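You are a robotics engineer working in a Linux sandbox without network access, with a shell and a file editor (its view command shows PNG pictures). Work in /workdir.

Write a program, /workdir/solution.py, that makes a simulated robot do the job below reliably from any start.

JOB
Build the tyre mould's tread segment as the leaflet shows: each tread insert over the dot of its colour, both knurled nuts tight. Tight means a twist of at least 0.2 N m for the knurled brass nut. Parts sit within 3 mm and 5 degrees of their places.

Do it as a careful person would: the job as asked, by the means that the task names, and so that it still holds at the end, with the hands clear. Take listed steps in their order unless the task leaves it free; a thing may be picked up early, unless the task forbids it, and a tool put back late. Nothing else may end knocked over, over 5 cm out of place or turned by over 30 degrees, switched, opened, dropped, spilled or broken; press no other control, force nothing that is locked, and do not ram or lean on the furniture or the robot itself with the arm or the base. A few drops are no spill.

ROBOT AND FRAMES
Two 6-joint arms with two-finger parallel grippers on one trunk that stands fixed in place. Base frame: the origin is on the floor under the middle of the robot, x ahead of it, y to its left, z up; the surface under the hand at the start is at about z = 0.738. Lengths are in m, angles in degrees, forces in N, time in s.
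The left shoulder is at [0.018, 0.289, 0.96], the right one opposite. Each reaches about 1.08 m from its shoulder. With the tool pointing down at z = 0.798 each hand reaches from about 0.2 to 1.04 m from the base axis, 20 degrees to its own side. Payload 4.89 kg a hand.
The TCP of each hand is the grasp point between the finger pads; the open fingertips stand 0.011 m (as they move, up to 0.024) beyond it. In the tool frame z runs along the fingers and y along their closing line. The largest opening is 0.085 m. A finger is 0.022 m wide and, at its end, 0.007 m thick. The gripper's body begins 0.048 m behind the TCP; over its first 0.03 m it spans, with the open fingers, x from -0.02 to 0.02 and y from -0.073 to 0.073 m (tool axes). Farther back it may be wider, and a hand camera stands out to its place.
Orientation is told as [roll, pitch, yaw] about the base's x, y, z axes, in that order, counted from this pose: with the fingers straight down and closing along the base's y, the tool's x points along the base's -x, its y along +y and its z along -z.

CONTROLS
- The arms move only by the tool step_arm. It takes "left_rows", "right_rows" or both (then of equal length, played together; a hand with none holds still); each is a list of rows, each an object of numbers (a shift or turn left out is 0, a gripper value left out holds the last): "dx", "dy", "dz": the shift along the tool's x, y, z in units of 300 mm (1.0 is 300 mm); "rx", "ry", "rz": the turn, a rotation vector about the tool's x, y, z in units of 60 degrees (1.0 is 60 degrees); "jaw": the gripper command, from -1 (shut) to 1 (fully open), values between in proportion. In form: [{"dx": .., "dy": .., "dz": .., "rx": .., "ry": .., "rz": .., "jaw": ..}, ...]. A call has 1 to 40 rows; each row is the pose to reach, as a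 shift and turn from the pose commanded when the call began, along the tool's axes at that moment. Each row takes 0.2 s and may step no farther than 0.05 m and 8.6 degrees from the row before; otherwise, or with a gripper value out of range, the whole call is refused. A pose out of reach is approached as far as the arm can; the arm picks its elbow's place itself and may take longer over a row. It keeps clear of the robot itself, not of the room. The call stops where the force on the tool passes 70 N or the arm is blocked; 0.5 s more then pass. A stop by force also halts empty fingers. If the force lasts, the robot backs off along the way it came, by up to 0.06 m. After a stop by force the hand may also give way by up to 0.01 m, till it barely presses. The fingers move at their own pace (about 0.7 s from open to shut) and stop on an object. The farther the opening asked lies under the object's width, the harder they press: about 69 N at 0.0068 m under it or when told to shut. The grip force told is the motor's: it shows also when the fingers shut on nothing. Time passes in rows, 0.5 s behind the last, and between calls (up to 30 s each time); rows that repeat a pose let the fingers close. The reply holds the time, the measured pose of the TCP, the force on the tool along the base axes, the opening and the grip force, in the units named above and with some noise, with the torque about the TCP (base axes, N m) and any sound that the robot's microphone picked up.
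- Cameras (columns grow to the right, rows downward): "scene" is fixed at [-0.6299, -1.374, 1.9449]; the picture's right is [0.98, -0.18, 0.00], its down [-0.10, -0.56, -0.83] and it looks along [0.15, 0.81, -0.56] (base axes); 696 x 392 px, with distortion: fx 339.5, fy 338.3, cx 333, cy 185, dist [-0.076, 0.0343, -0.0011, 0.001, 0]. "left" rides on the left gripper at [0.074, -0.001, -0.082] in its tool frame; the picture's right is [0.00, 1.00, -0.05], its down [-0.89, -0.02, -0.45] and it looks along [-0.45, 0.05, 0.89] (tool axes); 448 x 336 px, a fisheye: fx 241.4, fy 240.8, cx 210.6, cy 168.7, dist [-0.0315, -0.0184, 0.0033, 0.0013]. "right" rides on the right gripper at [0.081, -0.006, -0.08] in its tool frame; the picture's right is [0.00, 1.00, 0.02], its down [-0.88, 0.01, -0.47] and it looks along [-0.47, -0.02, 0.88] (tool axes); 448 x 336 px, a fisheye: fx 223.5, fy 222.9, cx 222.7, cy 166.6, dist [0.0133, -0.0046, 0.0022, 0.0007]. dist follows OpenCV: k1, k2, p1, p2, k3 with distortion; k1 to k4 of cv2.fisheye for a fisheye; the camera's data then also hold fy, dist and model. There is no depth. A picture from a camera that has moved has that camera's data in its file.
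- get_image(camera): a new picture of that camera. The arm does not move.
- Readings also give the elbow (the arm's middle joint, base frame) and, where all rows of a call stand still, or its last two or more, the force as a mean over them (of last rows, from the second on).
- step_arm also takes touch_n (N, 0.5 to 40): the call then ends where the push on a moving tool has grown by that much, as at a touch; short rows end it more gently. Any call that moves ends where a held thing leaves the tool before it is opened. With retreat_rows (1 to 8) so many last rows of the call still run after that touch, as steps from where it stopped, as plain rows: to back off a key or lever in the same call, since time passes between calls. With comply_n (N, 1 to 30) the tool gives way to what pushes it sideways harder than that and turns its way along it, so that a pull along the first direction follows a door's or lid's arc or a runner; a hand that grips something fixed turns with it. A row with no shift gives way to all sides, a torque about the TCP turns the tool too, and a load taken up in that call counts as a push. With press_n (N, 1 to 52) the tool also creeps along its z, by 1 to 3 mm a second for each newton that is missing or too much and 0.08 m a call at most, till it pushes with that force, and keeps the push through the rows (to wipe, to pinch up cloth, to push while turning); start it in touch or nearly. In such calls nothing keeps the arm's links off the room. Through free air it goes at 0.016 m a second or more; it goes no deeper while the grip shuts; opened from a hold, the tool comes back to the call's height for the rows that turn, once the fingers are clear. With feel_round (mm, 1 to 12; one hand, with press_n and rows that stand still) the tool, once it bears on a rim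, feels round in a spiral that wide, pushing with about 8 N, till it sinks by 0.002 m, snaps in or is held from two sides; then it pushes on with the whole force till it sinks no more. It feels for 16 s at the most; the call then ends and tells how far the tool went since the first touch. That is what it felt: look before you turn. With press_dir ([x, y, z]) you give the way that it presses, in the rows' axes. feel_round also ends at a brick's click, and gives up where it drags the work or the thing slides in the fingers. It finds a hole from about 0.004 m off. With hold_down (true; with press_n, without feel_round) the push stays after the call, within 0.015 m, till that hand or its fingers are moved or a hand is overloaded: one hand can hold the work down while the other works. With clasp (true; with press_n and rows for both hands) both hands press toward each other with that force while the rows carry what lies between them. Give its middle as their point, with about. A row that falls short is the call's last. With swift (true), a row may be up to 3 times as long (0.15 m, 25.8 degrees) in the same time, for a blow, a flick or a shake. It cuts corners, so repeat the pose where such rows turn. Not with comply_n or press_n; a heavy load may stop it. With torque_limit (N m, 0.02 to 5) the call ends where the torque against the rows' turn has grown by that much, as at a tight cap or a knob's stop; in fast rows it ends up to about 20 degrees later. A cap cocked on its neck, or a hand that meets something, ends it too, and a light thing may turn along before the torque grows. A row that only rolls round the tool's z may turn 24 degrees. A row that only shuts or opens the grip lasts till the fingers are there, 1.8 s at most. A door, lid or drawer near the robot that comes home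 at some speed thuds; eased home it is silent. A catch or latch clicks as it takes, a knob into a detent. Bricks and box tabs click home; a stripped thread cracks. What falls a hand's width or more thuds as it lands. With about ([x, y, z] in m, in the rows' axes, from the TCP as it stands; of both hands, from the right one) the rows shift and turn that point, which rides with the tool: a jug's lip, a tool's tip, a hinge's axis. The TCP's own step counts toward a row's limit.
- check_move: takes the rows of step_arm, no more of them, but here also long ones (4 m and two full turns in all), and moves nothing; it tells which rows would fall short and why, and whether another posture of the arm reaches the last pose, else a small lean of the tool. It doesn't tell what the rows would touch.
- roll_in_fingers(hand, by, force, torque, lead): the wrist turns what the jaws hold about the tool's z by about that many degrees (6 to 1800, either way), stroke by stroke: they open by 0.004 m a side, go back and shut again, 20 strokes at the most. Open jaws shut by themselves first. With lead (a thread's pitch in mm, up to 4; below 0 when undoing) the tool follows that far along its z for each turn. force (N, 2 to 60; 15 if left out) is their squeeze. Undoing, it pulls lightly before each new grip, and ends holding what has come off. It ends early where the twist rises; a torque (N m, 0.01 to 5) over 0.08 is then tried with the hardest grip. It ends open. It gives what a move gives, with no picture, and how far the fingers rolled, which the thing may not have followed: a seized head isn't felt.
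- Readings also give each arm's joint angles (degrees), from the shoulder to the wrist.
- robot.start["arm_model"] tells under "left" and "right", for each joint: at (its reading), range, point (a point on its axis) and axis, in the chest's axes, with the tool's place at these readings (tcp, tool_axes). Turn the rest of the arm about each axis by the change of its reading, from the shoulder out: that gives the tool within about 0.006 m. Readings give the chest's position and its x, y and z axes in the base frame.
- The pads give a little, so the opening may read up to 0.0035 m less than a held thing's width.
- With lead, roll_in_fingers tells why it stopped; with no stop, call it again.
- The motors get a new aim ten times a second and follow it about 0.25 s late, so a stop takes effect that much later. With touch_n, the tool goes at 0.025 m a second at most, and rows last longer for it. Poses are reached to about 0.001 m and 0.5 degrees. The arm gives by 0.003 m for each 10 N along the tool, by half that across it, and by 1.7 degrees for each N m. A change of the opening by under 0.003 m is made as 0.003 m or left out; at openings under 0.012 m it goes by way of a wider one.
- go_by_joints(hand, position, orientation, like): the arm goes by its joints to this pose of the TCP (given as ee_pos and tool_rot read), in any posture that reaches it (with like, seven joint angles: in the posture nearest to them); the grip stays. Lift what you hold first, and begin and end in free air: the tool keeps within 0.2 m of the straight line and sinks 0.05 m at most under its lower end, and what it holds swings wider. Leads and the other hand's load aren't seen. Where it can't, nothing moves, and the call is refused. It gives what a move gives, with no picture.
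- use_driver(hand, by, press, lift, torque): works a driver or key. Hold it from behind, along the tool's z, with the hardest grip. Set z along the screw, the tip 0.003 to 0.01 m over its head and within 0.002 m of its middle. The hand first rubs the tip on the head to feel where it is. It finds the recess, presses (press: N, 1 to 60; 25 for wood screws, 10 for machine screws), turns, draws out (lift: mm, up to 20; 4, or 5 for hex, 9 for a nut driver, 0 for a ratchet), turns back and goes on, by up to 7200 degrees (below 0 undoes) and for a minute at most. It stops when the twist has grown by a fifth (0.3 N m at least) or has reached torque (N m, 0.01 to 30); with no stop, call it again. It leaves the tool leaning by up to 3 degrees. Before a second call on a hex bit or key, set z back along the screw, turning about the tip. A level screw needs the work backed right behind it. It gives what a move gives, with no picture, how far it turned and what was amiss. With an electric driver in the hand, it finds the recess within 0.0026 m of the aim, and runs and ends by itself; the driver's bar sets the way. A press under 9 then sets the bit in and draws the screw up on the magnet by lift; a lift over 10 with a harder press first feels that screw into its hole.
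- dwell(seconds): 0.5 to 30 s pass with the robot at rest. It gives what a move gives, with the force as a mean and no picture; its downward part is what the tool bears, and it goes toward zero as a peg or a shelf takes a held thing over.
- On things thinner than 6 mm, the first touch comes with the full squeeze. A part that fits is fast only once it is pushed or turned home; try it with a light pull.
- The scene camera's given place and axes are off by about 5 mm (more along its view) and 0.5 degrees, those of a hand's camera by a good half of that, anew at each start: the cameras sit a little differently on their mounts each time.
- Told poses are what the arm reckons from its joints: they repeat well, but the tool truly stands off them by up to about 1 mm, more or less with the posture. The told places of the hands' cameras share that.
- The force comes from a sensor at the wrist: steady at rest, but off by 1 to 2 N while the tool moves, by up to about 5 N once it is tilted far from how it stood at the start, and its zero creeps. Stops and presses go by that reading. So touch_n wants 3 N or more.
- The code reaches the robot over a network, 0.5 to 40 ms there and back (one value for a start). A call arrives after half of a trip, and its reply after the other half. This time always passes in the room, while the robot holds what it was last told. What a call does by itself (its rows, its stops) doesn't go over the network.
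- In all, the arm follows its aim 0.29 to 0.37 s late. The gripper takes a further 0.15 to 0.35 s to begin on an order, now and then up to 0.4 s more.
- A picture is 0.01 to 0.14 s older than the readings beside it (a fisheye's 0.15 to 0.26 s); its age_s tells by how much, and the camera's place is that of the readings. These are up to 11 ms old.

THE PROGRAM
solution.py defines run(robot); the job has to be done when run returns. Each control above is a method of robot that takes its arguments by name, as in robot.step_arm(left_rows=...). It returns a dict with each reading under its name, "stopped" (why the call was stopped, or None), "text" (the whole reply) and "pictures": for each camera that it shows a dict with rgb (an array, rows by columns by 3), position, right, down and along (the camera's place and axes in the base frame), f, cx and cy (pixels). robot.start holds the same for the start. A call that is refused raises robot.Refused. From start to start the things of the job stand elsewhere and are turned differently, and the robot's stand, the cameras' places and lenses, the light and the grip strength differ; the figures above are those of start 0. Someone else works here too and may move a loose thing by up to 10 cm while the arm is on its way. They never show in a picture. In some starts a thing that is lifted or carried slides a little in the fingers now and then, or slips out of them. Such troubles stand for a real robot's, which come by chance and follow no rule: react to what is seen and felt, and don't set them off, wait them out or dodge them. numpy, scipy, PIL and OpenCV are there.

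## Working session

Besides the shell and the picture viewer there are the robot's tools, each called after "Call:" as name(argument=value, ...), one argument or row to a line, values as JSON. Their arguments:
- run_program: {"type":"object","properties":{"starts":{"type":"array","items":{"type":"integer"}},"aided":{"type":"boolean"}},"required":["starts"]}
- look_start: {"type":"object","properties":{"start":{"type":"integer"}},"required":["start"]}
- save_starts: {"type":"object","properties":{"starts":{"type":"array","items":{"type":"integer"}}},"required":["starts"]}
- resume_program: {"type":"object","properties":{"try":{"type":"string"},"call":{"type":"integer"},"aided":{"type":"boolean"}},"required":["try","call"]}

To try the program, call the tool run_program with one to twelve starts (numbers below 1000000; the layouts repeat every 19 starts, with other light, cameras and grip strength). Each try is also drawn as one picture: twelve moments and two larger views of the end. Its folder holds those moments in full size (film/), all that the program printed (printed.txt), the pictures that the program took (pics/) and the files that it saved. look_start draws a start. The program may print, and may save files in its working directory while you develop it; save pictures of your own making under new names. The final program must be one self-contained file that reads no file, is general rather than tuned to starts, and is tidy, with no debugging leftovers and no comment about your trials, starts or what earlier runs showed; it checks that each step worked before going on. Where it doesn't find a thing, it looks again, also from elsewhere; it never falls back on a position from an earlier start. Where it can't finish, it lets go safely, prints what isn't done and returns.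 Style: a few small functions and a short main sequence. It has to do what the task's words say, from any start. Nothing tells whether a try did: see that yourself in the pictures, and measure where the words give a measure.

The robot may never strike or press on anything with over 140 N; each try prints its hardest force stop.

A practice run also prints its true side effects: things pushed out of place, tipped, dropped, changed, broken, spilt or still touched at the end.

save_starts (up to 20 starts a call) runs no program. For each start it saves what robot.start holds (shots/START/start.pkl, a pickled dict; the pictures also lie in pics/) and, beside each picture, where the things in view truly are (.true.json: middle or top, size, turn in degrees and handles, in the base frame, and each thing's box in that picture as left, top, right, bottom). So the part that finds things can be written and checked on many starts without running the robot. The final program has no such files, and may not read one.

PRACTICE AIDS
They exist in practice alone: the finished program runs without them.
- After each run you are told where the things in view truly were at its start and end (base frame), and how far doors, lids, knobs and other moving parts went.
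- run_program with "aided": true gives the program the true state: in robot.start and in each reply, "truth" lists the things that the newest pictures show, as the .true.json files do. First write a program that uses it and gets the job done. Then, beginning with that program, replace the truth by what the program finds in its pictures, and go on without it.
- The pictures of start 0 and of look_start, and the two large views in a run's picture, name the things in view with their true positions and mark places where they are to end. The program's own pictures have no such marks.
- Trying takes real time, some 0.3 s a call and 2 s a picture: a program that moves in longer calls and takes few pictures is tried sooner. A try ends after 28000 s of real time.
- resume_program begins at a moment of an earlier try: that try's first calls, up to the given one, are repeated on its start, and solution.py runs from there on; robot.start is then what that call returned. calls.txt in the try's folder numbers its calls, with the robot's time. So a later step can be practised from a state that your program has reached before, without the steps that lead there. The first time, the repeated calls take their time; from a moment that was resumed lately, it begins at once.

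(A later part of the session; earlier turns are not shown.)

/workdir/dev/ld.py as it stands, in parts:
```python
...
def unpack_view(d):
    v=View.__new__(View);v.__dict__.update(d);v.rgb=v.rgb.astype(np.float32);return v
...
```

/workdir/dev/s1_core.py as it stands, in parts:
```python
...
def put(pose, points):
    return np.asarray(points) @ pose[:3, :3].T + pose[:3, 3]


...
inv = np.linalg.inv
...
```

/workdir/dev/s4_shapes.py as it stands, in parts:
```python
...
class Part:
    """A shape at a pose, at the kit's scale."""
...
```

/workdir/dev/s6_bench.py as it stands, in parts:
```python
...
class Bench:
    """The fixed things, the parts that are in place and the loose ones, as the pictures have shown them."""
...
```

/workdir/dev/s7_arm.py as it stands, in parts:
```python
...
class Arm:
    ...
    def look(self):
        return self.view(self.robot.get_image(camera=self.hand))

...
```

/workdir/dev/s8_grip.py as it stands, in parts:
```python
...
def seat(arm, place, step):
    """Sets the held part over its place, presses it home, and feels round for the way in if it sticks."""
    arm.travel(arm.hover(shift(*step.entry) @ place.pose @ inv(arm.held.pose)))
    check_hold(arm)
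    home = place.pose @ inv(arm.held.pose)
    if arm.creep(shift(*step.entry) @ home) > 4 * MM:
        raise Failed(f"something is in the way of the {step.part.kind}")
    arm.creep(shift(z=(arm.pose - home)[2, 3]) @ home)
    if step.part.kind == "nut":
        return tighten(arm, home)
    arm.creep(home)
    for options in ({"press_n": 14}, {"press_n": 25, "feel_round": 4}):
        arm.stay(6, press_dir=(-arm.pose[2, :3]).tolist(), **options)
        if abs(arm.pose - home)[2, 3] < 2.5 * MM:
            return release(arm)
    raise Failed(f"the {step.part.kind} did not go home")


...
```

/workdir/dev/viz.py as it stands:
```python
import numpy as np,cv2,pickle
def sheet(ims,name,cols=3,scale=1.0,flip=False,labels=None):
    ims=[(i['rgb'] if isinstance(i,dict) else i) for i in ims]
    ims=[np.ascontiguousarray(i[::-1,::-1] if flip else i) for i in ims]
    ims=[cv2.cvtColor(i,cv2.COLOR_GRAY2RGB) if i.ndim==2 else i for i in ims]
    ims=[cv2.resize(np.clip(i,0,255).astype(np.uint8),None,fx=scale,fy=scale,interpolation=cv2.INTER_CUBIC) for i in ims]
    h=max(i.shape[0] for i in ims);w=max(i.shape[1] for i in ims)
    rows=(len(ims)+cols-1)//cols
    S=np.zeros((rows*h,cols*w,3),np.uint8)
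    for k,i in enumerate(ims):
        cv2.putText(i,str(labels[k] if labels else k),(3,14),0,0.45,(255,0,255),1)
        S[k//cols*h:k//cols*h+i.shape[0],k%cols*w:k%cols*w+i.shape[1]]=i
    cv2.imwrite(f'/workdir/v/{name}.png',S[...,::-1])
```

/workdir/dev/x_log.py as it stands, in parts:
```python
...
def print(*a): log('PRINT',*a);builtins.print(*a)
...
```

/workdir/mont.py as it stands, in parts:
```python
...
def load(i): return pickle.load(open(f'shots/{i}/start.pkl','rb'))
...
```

```bash
cd /workdir; cut -c1-210 runs/012_start13/log.txt | head -175
```

```text
[38 73s] bench [560.5 122.5 765.9   0.    0.  -75.5] 0.9694 [array([ 0.4, -1.4, -0.2,  0.2,  0.1, -0.3]), array([ 3.5,  1.8, -3.4, -0.4,  0. , -0.1])] [-0.5 -0.5 -0.9  0.   0.   0. ] leaflet [ 19. 176. -33.   0
[79 121s] survey 21s leaflet [ 19. 174. -33.   0.   0.  89.] plate85 plate89 blue59 yellow61 clamp79 red64 green62 clamp69 white61 nut86 nut84 pin70 pin54 pin54 pin62 dowel61 dowel47 dowel29 dowel56 dowel56L
[85 151s] revise red 0.64 -> red 0.59 3 at [-173.1  102.    -4.2] T:[ 1.2 -0.6  1.3] y-0 t0/0
[85 151s] == way red l0w52.3l0 l1w52.3l0 direct
[89 162s]   shut 44.3 -> 52.4 F81.1 [ 0.3 -0.2  0.5] [ 0.1 -0.  -0.   0.4  0.3 -0. ]
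[92 170s]   hold [-0.3  0.3 -0.3] [-0.  -0.3  0. ] 0.69 w52.4 T:[ 0.1 -0.9 -1. ] y-1 t0/0
[97 177s]   press 14  [ 0.3 -0.3  0.   0.3  0.   0. ] [ 0.3  0.5 10.1] 
[105 188s]   confirm [-0.6  0.4 -0.   0.2  0.4 -0.4] 0.66 T:[0.3 1.3 1.9] y-1 t0/0
[111 195s] revise yellow 0.61 -> yellow 0.58 3 at [-240.1 -111.3   -9.2] T:[ 0.5 -1.   2.3] y0 t0/0
[111 195s] == way yellow l0w52.3l0 l1w52.3l0 direct
[115 205s]   shut 44.3 -> 52.4 F80.7 [ 0.1 -0.3  1. ] [-0.1  0.1 -0.1  0.  -0.   0. ]
[118 213s]   hold [-0.6  0.1  0.7] [ 0.  -0.4 -0. ] 0.60 w52.4 T:[ 0.2 -0.5 -3.2] y-0 t0/0
[124 221s]   press 14  [ 0.7 -0.3  0.1 -0.1 -0.2  0.2] [-1.6  0.2 13.7] 
[132 232s]   confirm [-0.2  0.5 -0.3  0.2  0.6 -0.3] 0.63 T:[0.9 1.  3. ] y-1 t0/0
[138 239s] revise green 0.62 -> green 0.61 3 at [-377.4    2.6  -23. ] T:[ 0.6 -0.5  3.1] y0 t0/0
[138 239s] == way green l0w52.3l0 l0w52.3l0 direct
[141 250s]   shut 44.3 -> 52.4 F81.0 [-0.3  0.9  4.7] [-0.  -0.6 -0.2  0.   0.   0. ]
[145 261s]   hold [-0.4  0.1  0.9] [-0.1 -0.4  0.1] 0.59 w52.4 T:[-0.6  0.8 -3.5] y0 t0/0
[152 270s]   press 14  [-0.3  0.7 -0.1  0.4  0.2  0.1] [-1.5 -1.3 16.8] 
[160 281s]   confirm [-0.7  0.4 -0.4  0.3  0.7 -0.4] 0.57 T:[0.9 1.4 2.9] y-1 t0/0
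[166 287s] revise blue 0.59 -> blue 0.54 3 at [-284.9  -17.8   -9. ] T:[ 1.3 -0.8  3.1] y0 t0/0
[166 287s] == way blue l0w52.3l0 l1w52.3l0 direct
[170 297s]   shut 44.3 -> 52.4 F80.7 [-0.3  0.2  2.4] [ 0.3  0.4 -0.1  0.  -0.  -0. ]
[173 304s]   hold [-1.3  0.2  0.8] [ 0.  -0.2 -0. ] 0.60 w52.4 T:[-0.2 -0.5 -2.8] y-0 t0/0
[179 312s]   press 14  [0.3 0.1 0.2 0.1 0.1 0.1] [ 1.7 -0.8 10.4] 
[187 323s]   confirm [-0.7 -0.1 -0.2 -0.   0.7 -0.4] 0.58 T:[0.6 0.3 2.6] y-1 t0/0
[193 330s] revise white 0.61 -> white 0.59 3 at [-179.9  -21.5   -3.7] T:[ 0.5 -1.2  0.8] y0 t0/0
[193 330s] == way white l1w52.3l0 l0w52.3l0 direct
[197 341s]   shut 44.3 -> 52.4 F81.7 [0.6 0.3 1.2] [ 0. -0.  0.  0. -0. -0.]
[201 351s]   hold [0.3 0.3 0.7] [ 0.1 -0.2 -0. ] 0.60 w52.4 T:[-0.   0.7 -1. ] y1 t0/0
[205 357s]   press 14  [-0.5 -0.  -0.2 -0.   0.1  0. ] [-3.6  1.  16.5] 
[213 369s]   confirm [-0.3 -0.2 -0.1  0.  -0.   0. ] 0.59 T:[0.2 0.2 1.9] y0 t0/0
[219 375s] revise pin 0.70 -> pin 0.67 3 at [43.9 84.9 -8.4] T:[ 0.4 -1.3  0.5] y0 t0/0
[219 375s] == way pin l0w11.6l0 l2w11.6l0 direct
[222 383s]   shut 3.6 -> 11.5 F56.8 [0.1 0.4 1. ] [0. 0. 0. 0. 0. 0.]
[225 388s]   hold [-0.5  0.1  0.4] [-0.   0.2  0. ] 0.46 w11.5 T:[-1.   0.5 -0.6] y0 t1/0
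[230 395s]   press 14  [ 0.4 -0.1  0.4 -0.4  0.2 -0.1] [-2.3  0.1 13.7] 
[237 405s]   confirm [-0.2  0.2 -0.7 -0.3  0.  -0. ] 0.60 T:[0.3 1.3 0.6] y0 t0/0
[244 416s] revise pin 0.62 -> pin 0.63 3 at [330.  -71.9  -8.4] T:[ 0.4 -1.   0.5] y0 t0/0
[244 416s] == way pin r2w11.6l0 r2w11.6l0 direct
[248 425s]   shut 3.6 -> 11.5 F49.1 [0.7 0.3 0. ] [-0.1  0.1  0.   0.1  0.5  0. ]
[251 431s]   hold [-0.7  0.1  0.4] [ 0.  -0.2 -0. ] 0.47 w11.5 T:[ 0.3 -0.7 -1.2] y0 t0/0
[256 438s]   press 14  [-0.1  0.1  0.7  0.4 -0.2 -0. ] [ 0.3  0.6 13.5] 
[263 447s]   confirm [-0.1 -0.1 -1.4 -0.1  0.1 -0. ] 0.61 T:[0.9 1.  0.4] y0 t0/0
[269 456s] revise pin 0.54 -> pin 0.59 3 at [ 207.9 -161.2  -19.9] T:[ 0.4 -0.8 -0. ] y0 t0/0
[269 456s] == way pin r1w11.6l0 r1w11.6l0 direct
[273 466s]   shut 3.6 -> 11.5 F46.5 [ 0.5  0.5 -0.4] [-0.  -0.1  0.  -0.3  0.4  0. ]
[276 471s]   hold [-0.4  0.1  0.2] [ 0.  -0.6  0. ] 0.43 w11.5 T:[ 0.3 -0.4 -0.9] y0 t1/1
[281 478s]   press 14  [-0.5 -0.8  0.4  0.1 -0.1  0.3] [-3.5 -2.5 14.7] 
[288 487s]   confirm [-0.2  0.3 -1.8 -0.1 -0.1 -0. ] 0.63 T:[0.8 1.3 0.1] y0 t0/0
[294 494s] revise pin 0.61 -> pin 0.63 3 at [ 182.  -207.   -19.8] T:[ 0.3 -0.4 -0.1] y0 t0/0
[294 494s] == way pin r0w11.6l0 r2w11.6l0 direct
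[297 502s]   shut 3.6 -> 11.2 F57.9 [0.5 0.1 0.1] [-0.   0.1  0.1  0.5 -0.  -0. ]
[300 508s]   hold [-0.   0.2  0.3] [-0.  -0.3  0. ] 0.38 w11.2 T:[ 1.6 -0.9 -0.5] y0 t0/0
[306 516s]   press 14  [-0.2 -0.2  0.1  0.3 -0.  -0. ] [-2.4 -2.  13.5] 
[313 525s]   confirm [ 0.1  0.4 -1.3 -0.1  0.2 -0. ] 0.62 T:[1.5 0.9 0.1] y0 t0/0
[319 533s] revise dowel 0.61 -> dowel 0.65 3 at [ 270.8 -185.2  -19.6] T:[ 0.8 -0.9  0.7] y0 t0/0
[319 533s] == way dowel r2w9.7l0 r21w9.7l0 direct
[322 541s]   shut 1.7 -> 9.5 F54.4 [ 0.2 -0.1  0. ] [-0.   0.1 -0.1  0.5 -0.1  0. ]
[325 546s]   hold [0.4 0.1 0.3] [ 0.   0.9 -0. ] 0.33 w9.5 T:[-0.4 -0.3 -0.6] y0 t1/0
[328 551s]   creep [-0.5 -0.3 -3.4 -0.1  0.2  0.3] [ 1.5  0.5 -2.5]
[329 553s]   press 14  [-0.4 -0.2  0.3 -0.2 -0.   0.3] [ 0.2 -2.1 14.3] 
[337 563s]   confirm [-0.2  0.3 -0.4 -0.  -0.2  0. ] 0.28 T:[0.9 0.2 0.5] y0 t0/0
[343 571s] revise dowel 0.56 -> dowel 0.60 3 at [ 256.  -106.    -7.9] T:[ 0.9 -1.1  0. ] y0 t0/0
[343 571s] == way dowel r2w9.7l0 r21w9.7l0 direct
[347 580s]   shut 1.7 -> 9.5 F46.7 [ 0.5 -0.4  0.1] [-0.4  0.3  0.2  0.4 -0.3  0. ]
[350 585s]   hold [0.6 0.1 0.5] [ 0.   0.6 -0. ] 0.32 w9.5 T:[ 0.2 -0.6 -0.6] y0 t1/1
[354 591s]   creep [-0.9  0.3 -3.5  0.1  0.3 -0.4] [ 0.4  0.8 -1.7]
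[355 593s]   press 14  [-0.9  0.4  0.1  0.1 -0.  -0.3] [ 0.2 -1.7 13.3] 
[363 603s]   confirm [-0.5  0.2 -0.5 -0.1 -0.3  0. ] 0.39 T:[1.  0.6 0.5] y0 t1/0
[369 611s] revise dowel 0.47 -> dowel 0.43 3 at [279.   19.   -7.9] T:[ 0.1 -1.2 -0. ] y0 t0/0
[369 611s] == way dowel r14w9.7l0 r21w9.7l0 direct
[373 620s]   shut 1.7 -> 9.5 F55.8 [ 0.4 -0.1  0.2] [0. 0. 0. 0. 0. 0.]
[376 625s]   hold [0.3 0.1 0.3] [ 0.   0.9 -0. ] 0.35 w9.5 T:[-0.4 -0.2 -0.8] y0 t1/0
[379 630s]   creep [-0.3 -0.1 -3.1 -0.3  0.3  0.1] [ 1.4  0.  -4.2]
[380 632s]   press 14  [-0.3 -0.3  0.1 -0.4  0.1  0.1] [ 0.1 -1.9 13.1] 
[388 642s]   confirm [-0.3  0.3 -0.5 -0.3  0.1 -0. ] 0.29 T:[0.5 1.1 0.5] y0 t0/0
[394 650s] revise dowel 0.46 -> dowel 0.43 3 at [ 144.9 -171.5  -28.6] T:[ 1.2 -1.2  0.8] y0 t90/90
[394 650s] == way dowel r17w9.7l0 l21w9.7l0 direct
[398 659s]   shut 1.7 -> 9.5 F56.8 [0.1 0.2 0.5] [ 0.  -0.1 -0.   0.   0.   0. ]
[403 675s]   shut 1.7 -> 9.5 F47.9 [-0.2  0.4  2.2] [ 0.1 -0.1  0.1 -0.2  0.1  0.2]
[409 690s]   hold [-0.1  0.1  0.1] [ 0.  -0.1 -0. ] 0.36 w9.5 T:[-0.3 -0.5  0. ] y0 t180/0
[413 696s]   creep [-0.3 -0.3 -4.7  0.2  0.2 -0.1] [ 1.6 -0.4  1.5]
[414 698s]   press 14  [-0.2 -0.2 -0.3  0.2 -0.  -0.1] [0.3 2.8 9.8] 
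[422 708s]   confirm [ 0.   0.1  0.1 -0.5  0.1  0. ] 0.40 T:[1.3 0.3 0.5] y0 t180/0
[428 714s] revise plate 0.89 -> plate 0.86 3 at [ -78.5 -165.2    2.2] T:[ 1.1 -1.  -0.1] y0 t7/7
[428 714s] == way plate l0w17.4l7 l7w17.4l0 direct
[432 723s]   shut 9.4 -> 17.6 F60.9 [-0.5  0.3  1.7] [ 0.2  0.  -0.   0.  -0.  -0. ]
[435 728s]   hold [-0.3  0.3  0.6] [ 0.  -0.3  0. ] 0.85 w17.6 T:[-1.   0.1 -0.9] y-180 t1/0
[438 733s]   creep [-0.4 -0.2 -2.4  0.4  0.2  0.4] [ 0.6 -0.1 -1.3]
[439 735s]   press 14  [-0.4  0.1 -2.2  0.6  0.4  0.4] [-2.   1.2 10. ] 
[446 745s]   confirm [ 0.4  0.5 -0.4  0.2 -0.  -0.5] 0.84 T:[0.7 0.7 1.1] y-1 t0/0
[452 752s] revise plate 0.82 -> plate 0.88 3 at [  89.5 -117.     3.1] T:[ 0.3 -1.5  0. ] y180 t0/0
[452 752s] == way plate l0w17.4l0 l7w17.4l0 direct
[456 762s]   shut 9.4 -> 17.6 F58.9 [0.4 0.9 1.5] [ 0.  -0.1 -0.  -0.   0.  -0. ]
[459 766s]   hold [-0.4  0.2  0.7] [0.1 0.1 0. ] 0.87 w17.6 T:[-1.   0.2 -0.6] y-0 t0/0
[465 775s]   creep [ 0.   0.1 -2.  -0.2 -0.1 -0.3] [-1.1  1.1  6.1]
[466 777s]   press 14  [ 0.   0.1 -1.8 -0.3  0.  -0.4] [-1.9  1.4 11.8] 
[474 789s]   confirm [ 0.4  0.7 -0.2  0.1  0.2  0.4] 0.76 T:[1.8 0.8 1.1] y-180 t0/0
[481 801s] revise clamp 0.79 -> clamp 0.77 3 at [310.4 156.9 -12. ] T:[ 0.8 -0.4  1.1] y-0 t0/0
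[481 801s] == way clamp r1w50.4l0 r0w50.4l0 direct
[484 812s]   shut 42.4 -> 50.4 F80.9 [ 0.  -1.1  0.4] [ 0.   0.1 -0.1 -0.1  0.5 -0. ]
[487 818s]   hold [-0.1  0.3  0. ] [ 0.1 -0.5 -0. ] 0.59 w50.4 T:[ 1.1 -0.6 -1.2] y0 t1/0
[491 823s]   creep [ -0.3   0.  -32.9  -0.1   0.3  -0.1] [ 0.1 -0.7 -2.2]
[492 825s]   press 14  [ -0.1  -0.  -32.9  -0.   -0.1  -0. ] [-1.9 -3.  10.9] 
[493 830s]   STOP step_arm stopped in row 6 (right hand): it sank and bears again, or is held from two sides; the commanded pose is now the measured one
[493 830s]   press 25 4 [ 0.1 -0.9  0.1 -0.  -0.4 -0.4] [ 0.7 -0.2  0.9] stopped in row 6 (right hand): it sank and bears again, or is held from two sides; the commanded pose is now the measured one
[501 840s]   confirm [-0.1 -0.9 -0.3 -0.3  0.7  0.6] 0.73 T:[-0.3 -1.6  0.6] y0 t0/0
[507 848s] revise clamp 0.74 -> clamp 0.73 3 at [242.7  92.6  -0.4] T:[ 0.  -0.7  1.5] y0 t0/0
[507 848s] == way clamp r0w50.4l0 r0w50.4l0 direct
[510 857s]   shut 42.4 -> 50.4 F80.9 [ 0.6 -0.1  0.3] [-0.  -0.1 -0.1  0.  -0.  -0. ]
[513 864s]   hold [-0.6  0.2  1. ] [0.  0.2 0. ] 0.69 w50.4 T:[ 0.4 -0.5 -0.9] y-0 t0/0
[517 869s]   creep [ -0.2   0.3 -33.   -0.3  -0.1  -0.1] [ 0.6 -0.4 -1. ]
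[518 871s]   press 14  [-0.1 -0.5 -1.4 -0.3 -0.1 -0.1] [ 1.  -0.2 -2.3] 
[526 882s]   confirm [-0.7  0.3 -0.3  0.4  0.6  0.3] 0.73 T:[0.2 0.4 0.6] y-1 t0/0
[532 889s] revise nut 0.82 -> nut 0.85 3 at [ 236.4 -136.   -14.3] T:[ 0.9 -0.6  0.4] y0 t0/0
[532 889s] == way nut r1w28.1l0 r1w28.1l0 direct
[536 901s]   shut 20.1 -> 27.2 F80.4 [ 0.9 -0.6  0.2] [ 0.  -0.1  0.  -0.5  0.  -0. ]
[539 907s]   hold [-0.6  0.2  0.7] [ 0.  -2.4  0. ] 0.75 w27.2 T:[-1.2 -0.7 -1.3] y0 t1/0
[542 910s]   creep [-0.5  0.8 -6.3 -0.2  0.3  0.1] [ 0.8 -0.1 -4. ]
[543 912s]   press 8  [-0.8  0.5 -6.3 -0.2  0.2  0.1] [-0.6 -1.9  7.5] 
[546 1073s]   STOP roll_in_fingers the twist at the wrist rose to the torque asked for
[552 1079s]   confirm [-1.2  0.9 -0.8  3.1  0.  -0. ] 0.85 T:[-0.7  0.9  0.5] y0 t0/0
[558 1087s] revise nut 0.75 -> nut 0.79 3 at [307.6  94.7 -14.5] T:[ 0.7 -0.5  0.6] y0 t0/0
[558 1087s] == way nut r1w28.1l0 r1w28.1l0 direct
[561 1097s]   shut 20.1 -> 26.9 F80.7 [ 0.  -1.2  0.9] [ 0.1  0.  -0.  -0.  -0.   0. ]
[564 1102s]   hold [-0.6  0.   0.8] [ 0.  -2.7  0. ] 0.72 w26.9 T:[-0.3 -0.4 -1. ] y0 t1/0
[567 1105s]   creep [-0.1 -1.3 -6.3 -0.2  0.  -0.1] [ 1.  -1.2  1.2]
[568 1107s]   press 8  [-0.2 -1.2 -6.3 -0.2  0.  -0. ] [ 0.  -4.8  7.6] 
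[571 1268s]   STOP roll_in_fingers the twist at the wrist rose to the torque asked for
[577 1275s]   confirm [ 0.4  0.5 -1.   1.6 -0.2  0. ] 0.87 T:[1.2 1.1 0.5] y0 t0/0
[578 1281s] end cpu 64
```

```bash
cd /workdir && f(){ cut -c1-170; }; head -2 runs/012_start0/log.txt | cut -c1-260; grep -B9 -m3 PRINT runs/012_start0/log.txt | f; grep confirm runs/012_start0/log.txt | f; echo; head -1 runs/012_start1/log.txt; grep -B9 -m2 PRINT runs/012_start1/log.txt | f; tail -22 runs/012_start1/log.txt | grep -v '\^\^' | tail -12| f; echo; grep -B4 -A3 -m2 PRINT runs/012_start16/log.txt | f
```

```text
[38 70s] bench [ 585.6  -97.9  771.    -0.    -0.  -103.8] 0.9524 [array([-0.2,  2.1, -5.7, -0.5, -0.1,  0. ]), array([-1.2, -0.3, -2.9, -0.1, -0.1, -0.1])] [-0.1 -0.3  0.6  0.   0.  -0.1] leaflet [  9.  164.  -32.4   0.    0.   93. ]
[79 117s] survey 28s leaflet [  3.  162.  -32.4   0.    0.   93. ] plate86 plate88 blue61 green60 yellow56 clamp76 white59 clamp72 red64 nut88 nut78 pin36L pin50 pin42 pin50 dowel60 dowel32L dowel58 dowel52 dowel53 dowel32L
[173 300s]   press 14  [-0.5  0.6  0.5 -0.1  0.  -0.2] [-2.2  0.1 13.6] 
[181 312s]   confirm [ 0.5  0.5 -0.6  0.6 -0.7  0.3] 0.59 T:[0.4 1.  1.7] y-0 t0/0
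[187 318s] revise white 0.31 -> white 0.54 3 at [-311.3  -37.7   -3.8] T:[ 0.4 -0.4  0.8] y0 t0/0
[187 318s] == way white l6w51.4l0 l7w51.4l0 direct
[190 327s]   shut 43.4 -> 51.2 F67.6 [0.3 0.4 0.1] [-0.1 -0.  -0.1 -0.3  0.5  0. ]
[193 335s]   hold [-0.3  0.1  3.2] [-0.   4.3  0. ] 0.40 w51.2 T:[-0.1  0.1  3.9] y0 t1/1
[197 340s]   creep [ 0.3 -0.9 -4.3 -0.1  0.1  0.4] [-0.5  0.6  0.2]
[198 342s]   press 14  [ 0.4 -0.9 -4.2 -0.1  0.5  0.4] [-1.7  2.4 14.6] 
[199 359s]   press 25 4 [ 0.8  2.2 -5.9  3.4 -0.3  1.1] [4.  1.4 3. ] 
[199 359s] PRINT the white did not go home
--
[341 598s]   confirm [-0.4  0.9 -1.4 -0.1  0.3  0. ] 0.64 T:[-0.5  1.3 -0.5] y0 t0/0
[348 610s] revise dowel 0.60 -> dowel 0.47 3 at [307.9  49.5  -7.7] T:[ 1.  -0.3 -0.4] y0 t0/0
[348 610s] == way dowel r2w9.5l0 r24w9.5l0 direct
[352 618s]   shut 1.5 -> 9.2 F68.6 [0.1 0.1 0. ] [ 0.1 -0.   0.  -0.1 -0.5 -0. ]
[355 624s]   hold [0.2 0.  0.1] [-0.   0.1 -0. ] 0.25 w9.2 T:[-0.5  0.1  0.7] y0 t1/0
[358 628s]   creep [-0.4  0.2 -8.5  0.2  0.1 -0.1] [ 1.3  1.  -2.1]
[359 630s]   press 14  [-0.5  0.5 -6.8  0.2 -0.  -0.1] [-1.3 -2.4 14. ] 
[360 636s]   STOP step_arm stopped in row 6 (right hand): it sank and bears again, or is held from two sides; the commanded pose is now the measured one
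[360 636s]   press 25 4 [ 0.6 -1.7 -6.4 -2.5 -1.6 -0.2] [-0.3 -0.3  1.1] stopped in row 6 (right hand): it sank and bears again, or is held from two sides; the commanded 
[360 636s] PRINT the dowel did not go home
[363 645s]   creep [-0.3 -0.2 -2.9  0.1 -0.1  0.1] [ 0.  -0.4  0. ]
[372 661s] revise dowel 0.59 -> dowel 0.40 3 at [86.9 83.2 -7.7] T:[ 0.3  0.2 -0.3] y0 t0/0
[372 661s] == way dowel r2w9.5l0 r24w9.5l0 direct
[376 670s]   shut 1.5 -> 9.7 F68.6 [ 0.2 -0.7 -0.1] [ 0.  0.  0. -0.  0. -0.]
[379 674s]   hold [ 0.2 -0.   0.3] [ 0. -0.  0.] 0.23 w9.7 T:[ 0.  -0.3  0.4] y0 t0/0
[383 680s]   creep [-0.6  0.1 -9.4 -0.   0.2  0. ] [ 0.4 -0.3 -0.1]
[384 681s]   press 14  [-0.7  0.2 -8.8  0.   0.2 -0.1] [-2.5 -1.8 13.3] 
[385 692s]   STOP step_arm stopped in row 6 (right hand): it sank and bears again, or is held from two sides; the commanded pose is now the measured one
[385 692s]   press 25 4 [ 0.3 -2.  -8.  -3.  -1.4  1.2] [-0.5 -0.8  2. ] stopped in row 6 (right hand): it sank and bears again, or is held from two sides; the commanded 
[385 692s] PRINT the dowel did not go home
[104 187s]   confirm [ 0.   0.2  0.3  0.6  0.3 -0.2] 0.64 T:[0.3 0.9 0.1] y-0 t0/0
[129 226s]   confirm [ 0.2  0.4 -0.5  0.7  0.5  0.4] 0.59 T:[0.6 0.5 2.1] y1 t0/0
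[155 269s]   confirm [-0.5  0.3 -0.3  0.2  0.6  0. ] 0.57 T:[-0.   0.4  2. ] y-0 t0/0
[181 312s]   confirm [ 0.5  0.5 -0.6  0.6 -0.7  0.3] 0.59 T:[0.4 1.  1.7] y-0 t0/0
[232 417s]   confirm [ 0.1  0.6 -0.1  0.4 -0.2  0.1] 0.57 T:[-0.3  0.4  0.1] y-0 t0/0
[257 458s]   confirm [ 0.2 -0.1 -1.2 -0.2  0.1 -0. ] 0.56 T:[ 0.3  0.9 -1. ] y0 t0/0
[281 494s]   confirm [ 0.6 -0.3 -2.   0.3 -0.1 -0. ] 0.61 T:[-0.4  0.3 -1.3] y0 t0/0
[306 532s]   confirm [ 0.1 -0.2 -2.1  0.1 -0.2  0. ] 0.60 T:[ 0.6 -0.  -0.6] y0 t0/0
[341 598s]   confirm [-0.4  0.9 -1.4 -0.1  0.3  0. ] 0.64 T:[-0.5  1.3 -0.5] y0 t0/0
[774 1556s]   confirm [-0.   0.1 -0.8  0.6 -0.  -0.1] 0.85 T:[-0.4  0.1 -0.6] y-0 t0/0
[1025 2094s]   confirm [-2.9 -0.3 -0.3  0.2  0.9  0.1] 0.65 T:[ -33.5 -101.3  -21.2] y104 t0/0
[1153 2544s]   confirm [-1.6 -4.5  0.3 -0.4  0.4 -0. ] 0.71 T:none

[38 69s] bench [ 610.   -10.3  768.5   -0.    -0.  -103.9] 0.9959 [array([ 3.3,  1.5,  3.1, -0. , -0.1,  0. ]), array([ 0.7, -0.2, -2.3, -0.1,  0.1,  0.3])] [0.1 0.  0.2 0.  0.  0. ] leaflet [ 49.  196.  -33.9   0.    0.  102. ]
[99 178s]   press 14  [-0.1 -0.3  0.   0.  -0.2  0.1] [-5.5 -4.  15.3] 
[107 190s]   confirm [-0.7  0.6 -0.4  0.2  0.2  0. ] 0.65 T:[-0.8  0.4  0.9] y-0 t0/0
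[114 203s] revise yellow 0.59 -> yellow 0.59 3 at [-237.    11.2   -9.8] T:[-0.7 -0.1  2.3] y0 t0/0
[114 203s] == way yellow l12w53.8l14 l9w53.8l14 direct
[117 212s]   shut 45.8 -> 53.8 F47.4 [-0.1  0.6 -0.7] [ 0.   0.1  0.1 -0.  -0.  -0. ]
[120 218s]   hold [-0.1  0.2 -0.1] [ 0.  -0.2 -0. ] 0.54 w53.8 T:[ 0.7  0.6 -2.6] y0 t0/0
[125 224s]   creep [  3.6   0.2 -11.9  -0.2   0.3   0.5] [-0.2 -3.9 -1.2]
[126 226s]   press 14  [ 3.5 -0.5 -7.   0.3  0.3  0.7] [-3.6 -7.  13.4] 
[127 236s]   press 25 4 [12.3  2.7 -4.8  0.9 -0.3 -2.2] [ 1.4 -0.1  5.3] 
[127 236s] PRINT the yellow did not go home
--
[333 574s]   confirm [-0.2  0.5 -1.1 -0.  -0.1 -0. ] 0.66 T:[-0.1  1.  -0.4] y0 t0/0
[339 582s] revise dowel 0.58 -> dowel 0.57 3 at [314.6 156.5 -20. ] T:[-0.4  0.2  0.5] y0 t0/0
[339 582s] == way dowel r2w10.0l0 r18w10.0l0 direct
[343 592s]   shut 2.0 -> 9.9 F33.8 [-0.1  0.4  0.6] [ 0.  0. -0.  0. -0. -0.]
[346 598s]   hold [0.1 0.  0.1] [ 0.   0.4 -0. ] 0.38 w9.9 T:[ 0.1  0.3 -0.5] y0 t1/0
[350 603s]   creep [ 0.   0.1 -9.6  0.1  0.2 -0. ] [ 0.2 -0.1  0.4]
[351 605s]   press 14  [ 0.1  0.3 -9.1 -0.  -0.2 -0.1] [-2.9 -1.7 13.3] 
[352 617s]   STOP step_arm stopped in row 6 (right hand): it sank and bears again, or is held from two sides; the commanded pose is now the measured one
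[352 617s]   press 25 4 [ 0.3  0.3  2.6  0.  -1.9  0.6] [ 0.6 -0.3  1.8] stopped in row 6 (right hand): it sank and bears again, or is held from two sides; the commanded 
[352 617s] PRINT the dowel did not go home
    let_go(arms)
  File "solution.py", line 1096, in let_go
    set_down(arm, laid_out(arm, arm.held.at(DOWN @ arm.held.pose)))
  File "solution.py", line 1042, in set_down
    arm.travel(arm.hover(tool))
  File "solution.py", line 749, in travel
    self.move(ends[0])
  File "solution.py", line 717, in move
    raise Failed(f"the {self.hand} arm was stopped: {self.reply['stopped']}")
<run_path>.Failed: the right arm was stopped: stopped in row 4 (right hand): the held thing left the tool; the commanded pose is now the measured one

[377 675s] end cpu 53

[395 696s] revise dowel 0.28 -> dowel 0.15 3 at [208.8 118.  -22. ] T:[-101.1  138.5   25.1] y0 t4/77
[402 711s] revise dowel 0.34 -> dowel 0.43 3 at [  85.4 -157.9  -14.5] T:[102.7 157.7  17.7] y0 t1/90
[402 711s] == way dowel l21w27.0l0 l12w27.0l0 RELOCATE
[405 721s]   shut 19.0 -> 18.7 F0.4 [-0.3  0.7  0.6] [ 0.  -0.   0.   0.1 -0.  -0. ]
[406 722s] PRINT the fingers did not find the dowel
[414 738s] revise dowel 0.24 -> dowel 0.23 3 at [208.8 117.7 -21. ] T:[-100.7  138.6   24.1] y0 t4/78
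[414 738s] PRINT there is no way to grip the dowel
[421 754s] revise dowel 0.23 -> dowel 0.26 3 at [204.1 120.7 -19.2] T:[-103.1  133.5   22.4] y0 t4/0
[421 754s] PRINT there is no way to grip the dowel
[428 770s] revise dowel 0.26 -> dowel 0.26 3 at [200.4 130.1 -27.4] T:[-111.9  128.6   30.5] y0 t4/90
```

```bash
cd /workdir && for s in 0 1 16; do echo == $s; awk '/== way/{k=$5} k=="dowel"&&/creep|press|shut/{print}' runs/012_start$s/log.txt | sed 's/stopped.*//' | cut -c1-110 | head -24; done; cat >> dev/ld.py <<'E'
def stream(name):
    f=open(f'/workdir/runs/{name}/S.pkl','rb');E=[]
    try:
        while 1: E.append(pickle.load(f))
    except (EOFError,pickle.UnpicklingError): pass
    return E,[unpack_view(e['v']) for e in E if e['ev']=='view']
def upart(t):
    p=Part(*t[:3]);p.score=t[3];return p
def ubench(s):
    b=Bench(s['base'],s['scale']);b.fixed,b.placed,b.loose=([upart(t) for t in s[k]] for k in('fixed','placed','loose'));return b
E
cd dev; cat > t25.py <<'E'
from ld import *
ims=[]
for name in('012_start0','012_start1','012_start13'):
    E,V=stream(name)
    for e in [e for e in E if e['ev']=='hold' and e['part'][0]=='dowel'][:2]: ims.append(V[e['view']].rgb)
    for e in E:
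        if e['ev']=='call' and name=='012_start0' and 356<=e['n']<=360: print(e['n'],{k:v for k,v in e['rep'].items() if k.startswith('right') and 'joint' not in k and 'elbow' not in k})
sheet(ims,'a',3,flip=True)
E
python t25.py
```

```text
== 0
[352 618s]   shut 1.5 -> 9.2 F68.6 [0.1 0.1 0. ] [ 0.1 -0.   0.  -0.1 -0.5 -0. ]
[358 628s]   creep [-0.4  0.2 -8.5  0.2  0.1 -0.1] [ 1.3  1.  -2.1]
[359 630s]   press 14  [-0.5  0.5 -6.8  0.2 -0.  -0.1] [-1.3 -2.4 14. ] 
[360 636s]   press 25 4 [ 0.6 -1.7 -6.4 -2.5 -1.6 -0.2] [-0.3 -0.3  1.1] 
[363 645s]   creep [-0.3 -0.2 -2.9  0.1 -0.1  0.1] [ 0.  -0.4  0. ]
[376 670s]   shut 1.5 -> 9.7 F68.6 [ 0.2 -0.7 -0.1] [ 0.  0.  0. -0.  0. -0.]
[383 680s]   creep [-0.6  0.1 -9.4 -0.   0.2  0. ] [ 0.4 -0.3 -0.1]
[384 681s]   press 14  [-0.7  0.2 -8.8  0.   0.2 -0.1] [-2.5 -1.8 13.3] 
[385 692s]   press 25 4 [ 0.3 -2.  -8.  -3.  -1.4  1.2] [-0.5 -0.8  2. ] 
[388 700s]   creep [ 0.8  0.5 -2.9 -0.1  0.1  0.2] [ 0.1 -0.3  0.8]
[401 726s]   shut 1.5 -> 9.2 F69.0 [ 0.1  0.  -0.2] [ 0.  -0.   0.1 -0.  -0.   0. ]
[408 736s]   creep [-0.4  0.4 -9.3  0.  -0.3  0. ] [-0.1 -1.5 -1. ]
[409 737s]   press 14  [-0.5  0.2 -6.9  0.  -0.2  0. ] [-3.8 -2.7 14.5] 
[410 754s]   press 25 4 [ 1.  -0.8 -3.7 -1.6 -1.7 -0.7] [ 0.2 -0.3  0.7] 
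[413 763s]   creep [-1.  -0.4 -3.1  0.3 -0.2 -0. ] [ 0.2 -0.6  0.1]
[426 787s]   shut 1.5 -> 9.7 F69.0 [-0.4 -0.8  0.2] [-0.1 -0.3 -0.   0.  -0.   0. ]
[433 798s]   creep [-0.3 -0.  -7.7  0.2 -0.3 -0.3] [ 0.8 -0.6 -3.3]
[434 800s]   press 14  [-0.3  0.3 -6.2  0.1 -0.4 -0.4] [-1.2 -2.8 13.7] 
[435 806s]   press 25 4 [ 0.1 -1.7 -5.  -2.9 -0.7  0.2] [ 0.2 -0.6  0.5] 
[438 813s]   creep [ 0.3  0.5 -2.8 -0.2  0.  -0. ] [ 0.2 -0.1  0.5]
[462 852s]   shut 1.5 -> 9.7 F69.0 [ 0.2  0.5 -0.3] [-0.1 -0.1 -0.1 -0.4  0.1  0. ]
[470 862s]   creep [-0.2 -0.1 -9.3  0.3 -0.  -0.2] [-0.1 -0.1 -1.3]
[471 863s]   press 14  [-0.2 -0.2 -7.6  0.2 -0.1 -0.2] [-3.3  2.9 13.3] 
[472 880s]   press 25 4 [ 1.4  0.5 -4.1  0.3 -2.5  0.3] [-10.2   1.6   9.8] 
== 1
[343 592s]   shut 2.0 -> 9.9 F33.8 [-0.1  0.4  0.6] [ 0.  0. -0.  0. -0. -0.]
[350 603s]   creep [ 0.   0.1 -9.6  0.1  0.2 -0. ] [ 0.2 -0.1  0.4]
[351 605s]   press 14  [ 0.1  0.3 -9.1 -0.  -0.2 -0.1] [-2.9 -1.7 13.3] 
[352 617s]   press 25 4 [ 0.3  0.3  2.6  0.  -1.9  0.6] [ 0.6 -0.3  1.8] 
[368 653s]   shut 2.0 -> 9.9 F36.6 [0.3 0.2 0.8] [ 0.  0.  0. -0. -0. -0.]
[374 665s]   creep [ 0.3 -0.5 -9.6  0.3 -0.1 -0.1] [ 0.1 -0.5  0.9]
[375 667s]   press 14  [ 0.4 -0.6 -8.5  0.3  0.1 -0.1] [-0.8 -1.6 13.9] 
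[376 674s]   press 25 4 [-1.2  1.  -7.1  1.8  1.7 -0.3] [ 0.  -0.7  2.4] 
== 16
[319 560s]   shut 1.6 -> 9.5 F95.2 [ 0.  -0.2  1.2] [ 0.   0.   0.1 -0.  -0.  -0. ]
[326 571s]   creep [-0.3  0.1 -6.3  0.   0.1 -0.3] [ 1.1  1.9 -4.4]
[327 573s]   press 14  [-0.3  0.4 -3.7 -0.1  0.1 -0.3] [-2.8 -0.4 13.1] 
[328 580s]   press 25 4 [ 1.  -0.4 -0.4 -1.3 -2.  -0.2] [0.1 0.4 0.5] 
[346 612s]   shut 1.6 -> 9.5 F95.2 [-0.1  0.5  1. ] [0.1 0.1 0.2 0.  0.  0.3]
[353 623s]   creep [-0.  -0.1 -5.7  0.3  0.1 -0.1] [ 0.2 -0.3 -4.7]
[354 625s]   press 14  [-0.1 -0.1 -0.8  0.2 -0.1 -0.1] [-4.2  1.6 11.6] 
[373 659s]   shut 1.6 -> 9.5 F94.4 [-0.2 -0.4  1.3] [-0.1  0.1 -0.2  0.3  0.3 -0. ]
[379 669s]   creep [-0.7  0.2 -8.5  0.1  0.1 -0.2] [ 0.8 -0.1 -0.6]
[380 671s]   press 14  [-0.7  0.2 -5.8  0.1  0.1 -0.3] [-3.  -3.  13.6] 
[381 680s]   press 25 4 [ 0.6 -1.2 -0.3 -2.6 -2.1  0.4] [-0.8 -0.2  2.5] 
[405 721s]   shut 19.0 -> 18.7 F0.4 [-0.3  0.7  0.6] [ 0.  -0.   0.   0.1 -0.  -0. ]
356 {'right_ee_pos': [0.637, -0.0521, 0.8135], 'right_tool_rot': [0.4, 0.2, -13.7], 'right_ft_force': [0.0, -1.2, -0.6], 'right_moment': [0.16, -0.01, 0.04], 'right_opening': 0.0092, 'right_finger_force': 68.5}
357 {'right_ee_pos': [0.6371, -0.052, 0.8137], 'right_tool_rot': [-0.2, -0.4, -13.7], 'right_ft_force': [0.0, 0.4, -0.4], 'right_moment': [-0.05, 0.01, 0.02], 'right_opening': 0.0092, 'right_finger_force': 68.9}
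358 {'right_ee_pos': [0.6374, -0.0517, 0.8071], 'right_tool_rot': [-0.2, 0.1, -13.7], 'right_ft_force': [1.3, 1.0, -2.1], 'right_moment': [0.03, 0.02, 0.0], 'right_opening': 0.0092, 'right_finger_force': 68.8}
359 {'right_ee_pos': [0.6376, -0.0515, 0.8054], 'right_tool_rot': [-0.2, 0.0, -13.7], 'right_ft_force': [-1.3, -2.4, 14.0], 'right_mean force': [-0.89, -2.06, 11.99], 'right_moment': [-0.03, 0.12, 0.03], 'right_opening': 0.0092, 'right_finger_force': 68.6}
360 {'right_ee_pos': [0.636, -0.0533, 0.805], 'right_tool_rot': [2.5, -1.6, -13.6], 'right_ft_force': [-0.3, -0.3, 1.1], 'right_mean force': [0.71, -0.91, 8.76], 'right_moment': [0.13, -0.01, 0.03], 'right_opening': 0.0092, 'right_finger_force': 68.9}
```

View /workdir/v/a.png

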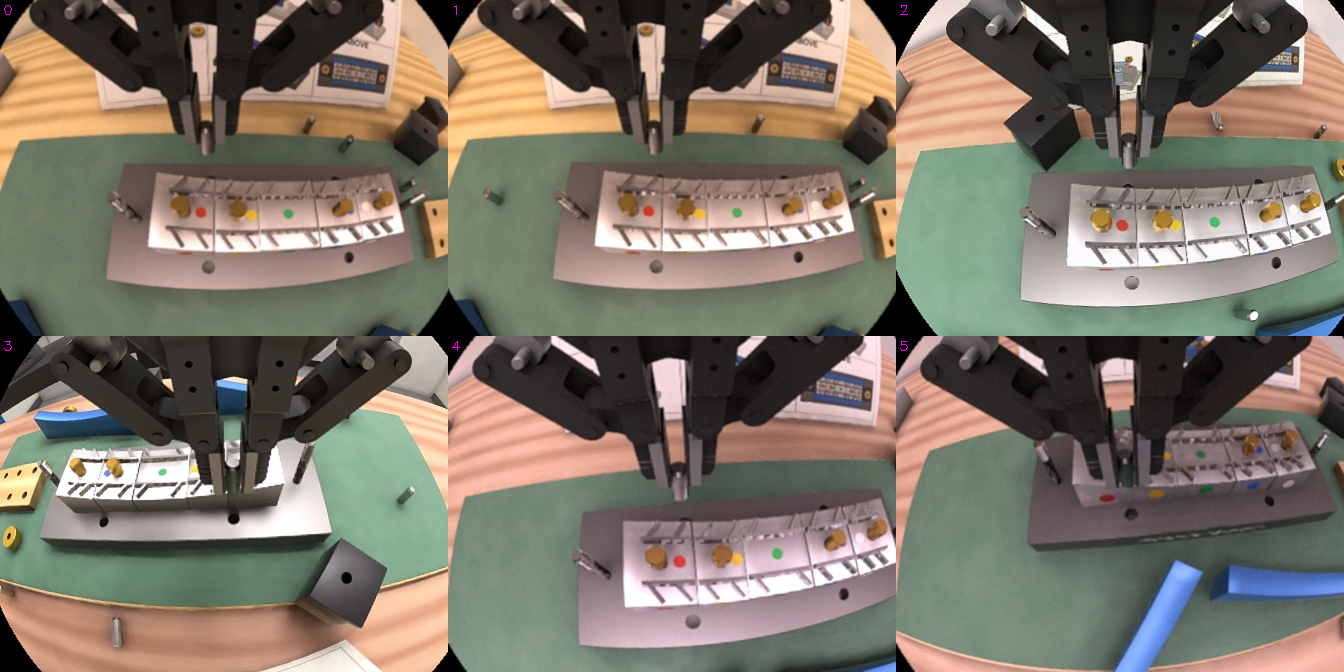

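```bash
cd /workdir/dev; cat > calls.py <<'E'
from ld import *
name,a,b=sys.argv[1],int(sys.argv[2]),int(sys.argv[3])
E,V=stream(name);B=[e for e in E if 'state' in e][0]['state']['base']
np.set_printoptions(precision=1)
for e in E:
    if e['ev']=='call' and a<=e['n']<=b and e['name']!='get_image':
        h=e['args'].get('hand') or ('left' if 'left_rows' in e['args'] else 'right');r=e['rep']
        print(e['n'],h[0],{k:v for k,v in e['args'].items() if 'rows' not in k and k!='press_dir'},put(inv(B),r[h+'_ee_pos'])*1000,r[h+'_tool_rot'],'F',np.array(r[h+'_ft_force'])@B[:3,:3],'M',(np.array(r[h+'_moment'])@B[:3,:3]*100).round(),r[h+'_opening'],r[h+'_finger_force'],(r['stopped'] or '')[11:70])
E
python calls.py 012_start1 94 99; python calls.py 012_start1 119 128; grep -A8 'yellow did not' ../runs/012_start1/log.txt | cut -c1-150; python calls.py 012_start1 343 353
```

```text
95 r {'touch_n': 5} [-74.6   0.2  38.8] [0.0, 0.4, 76.4] F [ 0.1  0.1 -1.1] M [-3. -2.  3.] 0.0538 47.5 
96 r {'touch_n': 5} [-76.9   0.1  38.9] [-0.2, -0.3, 76.0] F [ 0.3  0.2 -1. ] M [-0.  1.  2.] 0.0538 47.3 
97 r {'touch_n': 5} [-76.7  -0.6  27.3] [-0.1, -0.3, 76.0] F [-0.6  1.5 -1.5] M [ 2. -4.  1.] 0.0538 47.1 
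98 r {} [-76.9   0.4  27.7] [0.4, -0.1, 76.0] F [ 0.5 -0.2 -1.3] M [-2.  1.  1.] 0.0538 47.0 
99 r {'press_n': 14} [-76.9   0.3  27.3] [0.0, -0.2, 76.0] F [ 5.2 -4.4 15.3] M [-14. -11.  -9.] 0.0538 47.2 
119 l {} [-48.4  -0.3  69.1] [0.0, 13.8, 75.9] F [-0.5 -0.9 -1. ] M [14. -4.  4.] 0.0538 47.1 
121 l {'touch_n': 5} [-48.7  -0.   41.1] [0.0, 14.1, 76.3] F [-0.5 -0.1 -1.4] M [ 3. -4.  2.] 0.0538 46.4 
122 l {} [-48.6   0.1  42.6] [0.0, 14.1, 76.3] F [-0.4 -0.3 -1.6] M [ 5. -5.  4.] 0.0538 47.2 
123 l {'touch_n': 5} [-49.8   0.7  42.5] [-0.1, 14.2, 76.1] F [ 2.7  0.8 -0.9] M [ 5. -6. -8.] 0.0538 47.0 
124 l {} [-50.    0.7  42.5] [-0.2, 14.3, 75.9] F [ 4.7  1.3 -1.1] M [ 13.  -8. -12.] 0.0538 47.5 
125 l {'touch_n': 5} [-50.1  -0.2  42.1] [0.1, 14.3, 75.6] F [ 3.8  0.7 -1.2] M [  8.  -9. -11.] 0.0538 47.3 row 3 (left hand): the force on the tool changed by as much
126 l {'press_n': 14} [-49.    0.5  37.4] [-0.5, 14.3, 75.4] F [ 7.7 -1.8 13.4] M [ 27. -12. -23.] 0.0538 47.4 
127 l {'press_n': 25, 'feel_round': 4} [-39.9  -2.7  37.4] [-0.4, 13.7, 78.4] F [-0.2  1.4  5.3] M [22. -8.  1.] 0.0538 46.9 
128 l {} [-40.   -3.8  65.9] [0.1, 13.6, 78.6] F [ 0.  -0.5 -1.7] M [ 8. -0.  1.] 0.0538 47.2 
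[127 236s] PRINT the yellow did not go home
[130 246s]   creep [-0.3  0.1 -2.8  0.1 -0.1  0. ] [-0.6  0.8  0. ]
[139 263s] revise yellow 0.00 -> yellow 0.61 3 at [-219.5   15.8   -9.8] T:[ 0.  -0.   2.3] y-0 t0/0
[139 263s] == way yellow l0w53.8l0 l1w53.8l0 direct
[143 272s]   shut 45.8 -> 53.8 F47.3 [0.1 0.2 0. ] [-0.   0.  -0.   0.1  0.1 -0. ]
[146 278s]   hold [-0.8 -0.   0.5] [ 0.  -0.1 -0. ] 0.56 w53.8 T:[-0.5  0.1 -3.3] y-0 t0/0
[151 285s]   press 14  [-0.3 -0.   0.7 -0.  -0.   0.2] [-3.2 -0.2 13.2] 
[159 297s]   confirm [-0.6  0.5 -0.3  0.7  0.4 -0.1] 0.56 T:[-0.1  0.6  2.1] y-0 t0/0
[165 303s] revise green 0.57 -> green 0.59 3 at [-292.2  108.   -11.9] T:[0.1 0.6 2.4] y1 t0/0
343 r {} [313.9 160.3   5.4] [0.1, 0.4, -0.2] F [-0.4 -0.2  0.6] M [ 4. -7.  4.] 0.0099 33.8 
344 r {} [313.4 159.7  79. ] [0.1, 0.4, -0.2] F [ 0.1 -0.1 -0.3] M [ 2.  0. -1.] 0.0099 33.6 
345 r {} [-59.4  40.   82.4] [-0.1, -0.2, -13.9] F [ 0.4 -0.   0.3] M [3. 7. 2.] 0.0099 34.0 
347 r {'touch_n': 5} [-59.8  40.6  42.9] [-0.1, -0.2, -13.9] F [0.1 0.3 0.1] M [-3.  1.  3.] 0.0099 33.9 
348 r {'touch_n': 5} [-60.3  41.9  42.7] [-0.2, 0.3, -13.9] F [ 0.5  0.4 -0.1] M [-3.  5.  2.] 0.0099 34.0 
349 r {} [-60.   40.8  43. ] [-0.2, 0.3, -13.9] F [ 0.1  0.5 -0.2] M [-6. -0.  3.] 0.0099 34.1 
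350 r {'touch_n': 5} [-60.   41.   36.7] [-0.1, 0.2, -13.9] F [0.  0.2 0.4] M [-0. -3.  2.] 0.0099 34.1 row 4 (right hand): the force on the tool changed by as muc
351 r {'press_n': 14} [-60.2  40.9  36.2] [0.0, -0.2, -13.8] F [ 2.3 -2.4 13.3] M [-15. -14.   2.] 0.0099 34.4 
352 r {'press_n': 25, 'feel_round': 4} [-60.1  40.7  24.5] [0.0, -1.9, -14.5] F [0.1 0.7 1.8] M [-13.  -6.   1.] 0.0096 34.4 row 6 (right hand): it sank and bears again, or is held fro
353 r {} [-60.   40.8  84.3] [0.0, -2.0, -14.4] F [ 0.6  0.1 -0.2] M [-3.  7.  1.] 0.0096 34.3 
```

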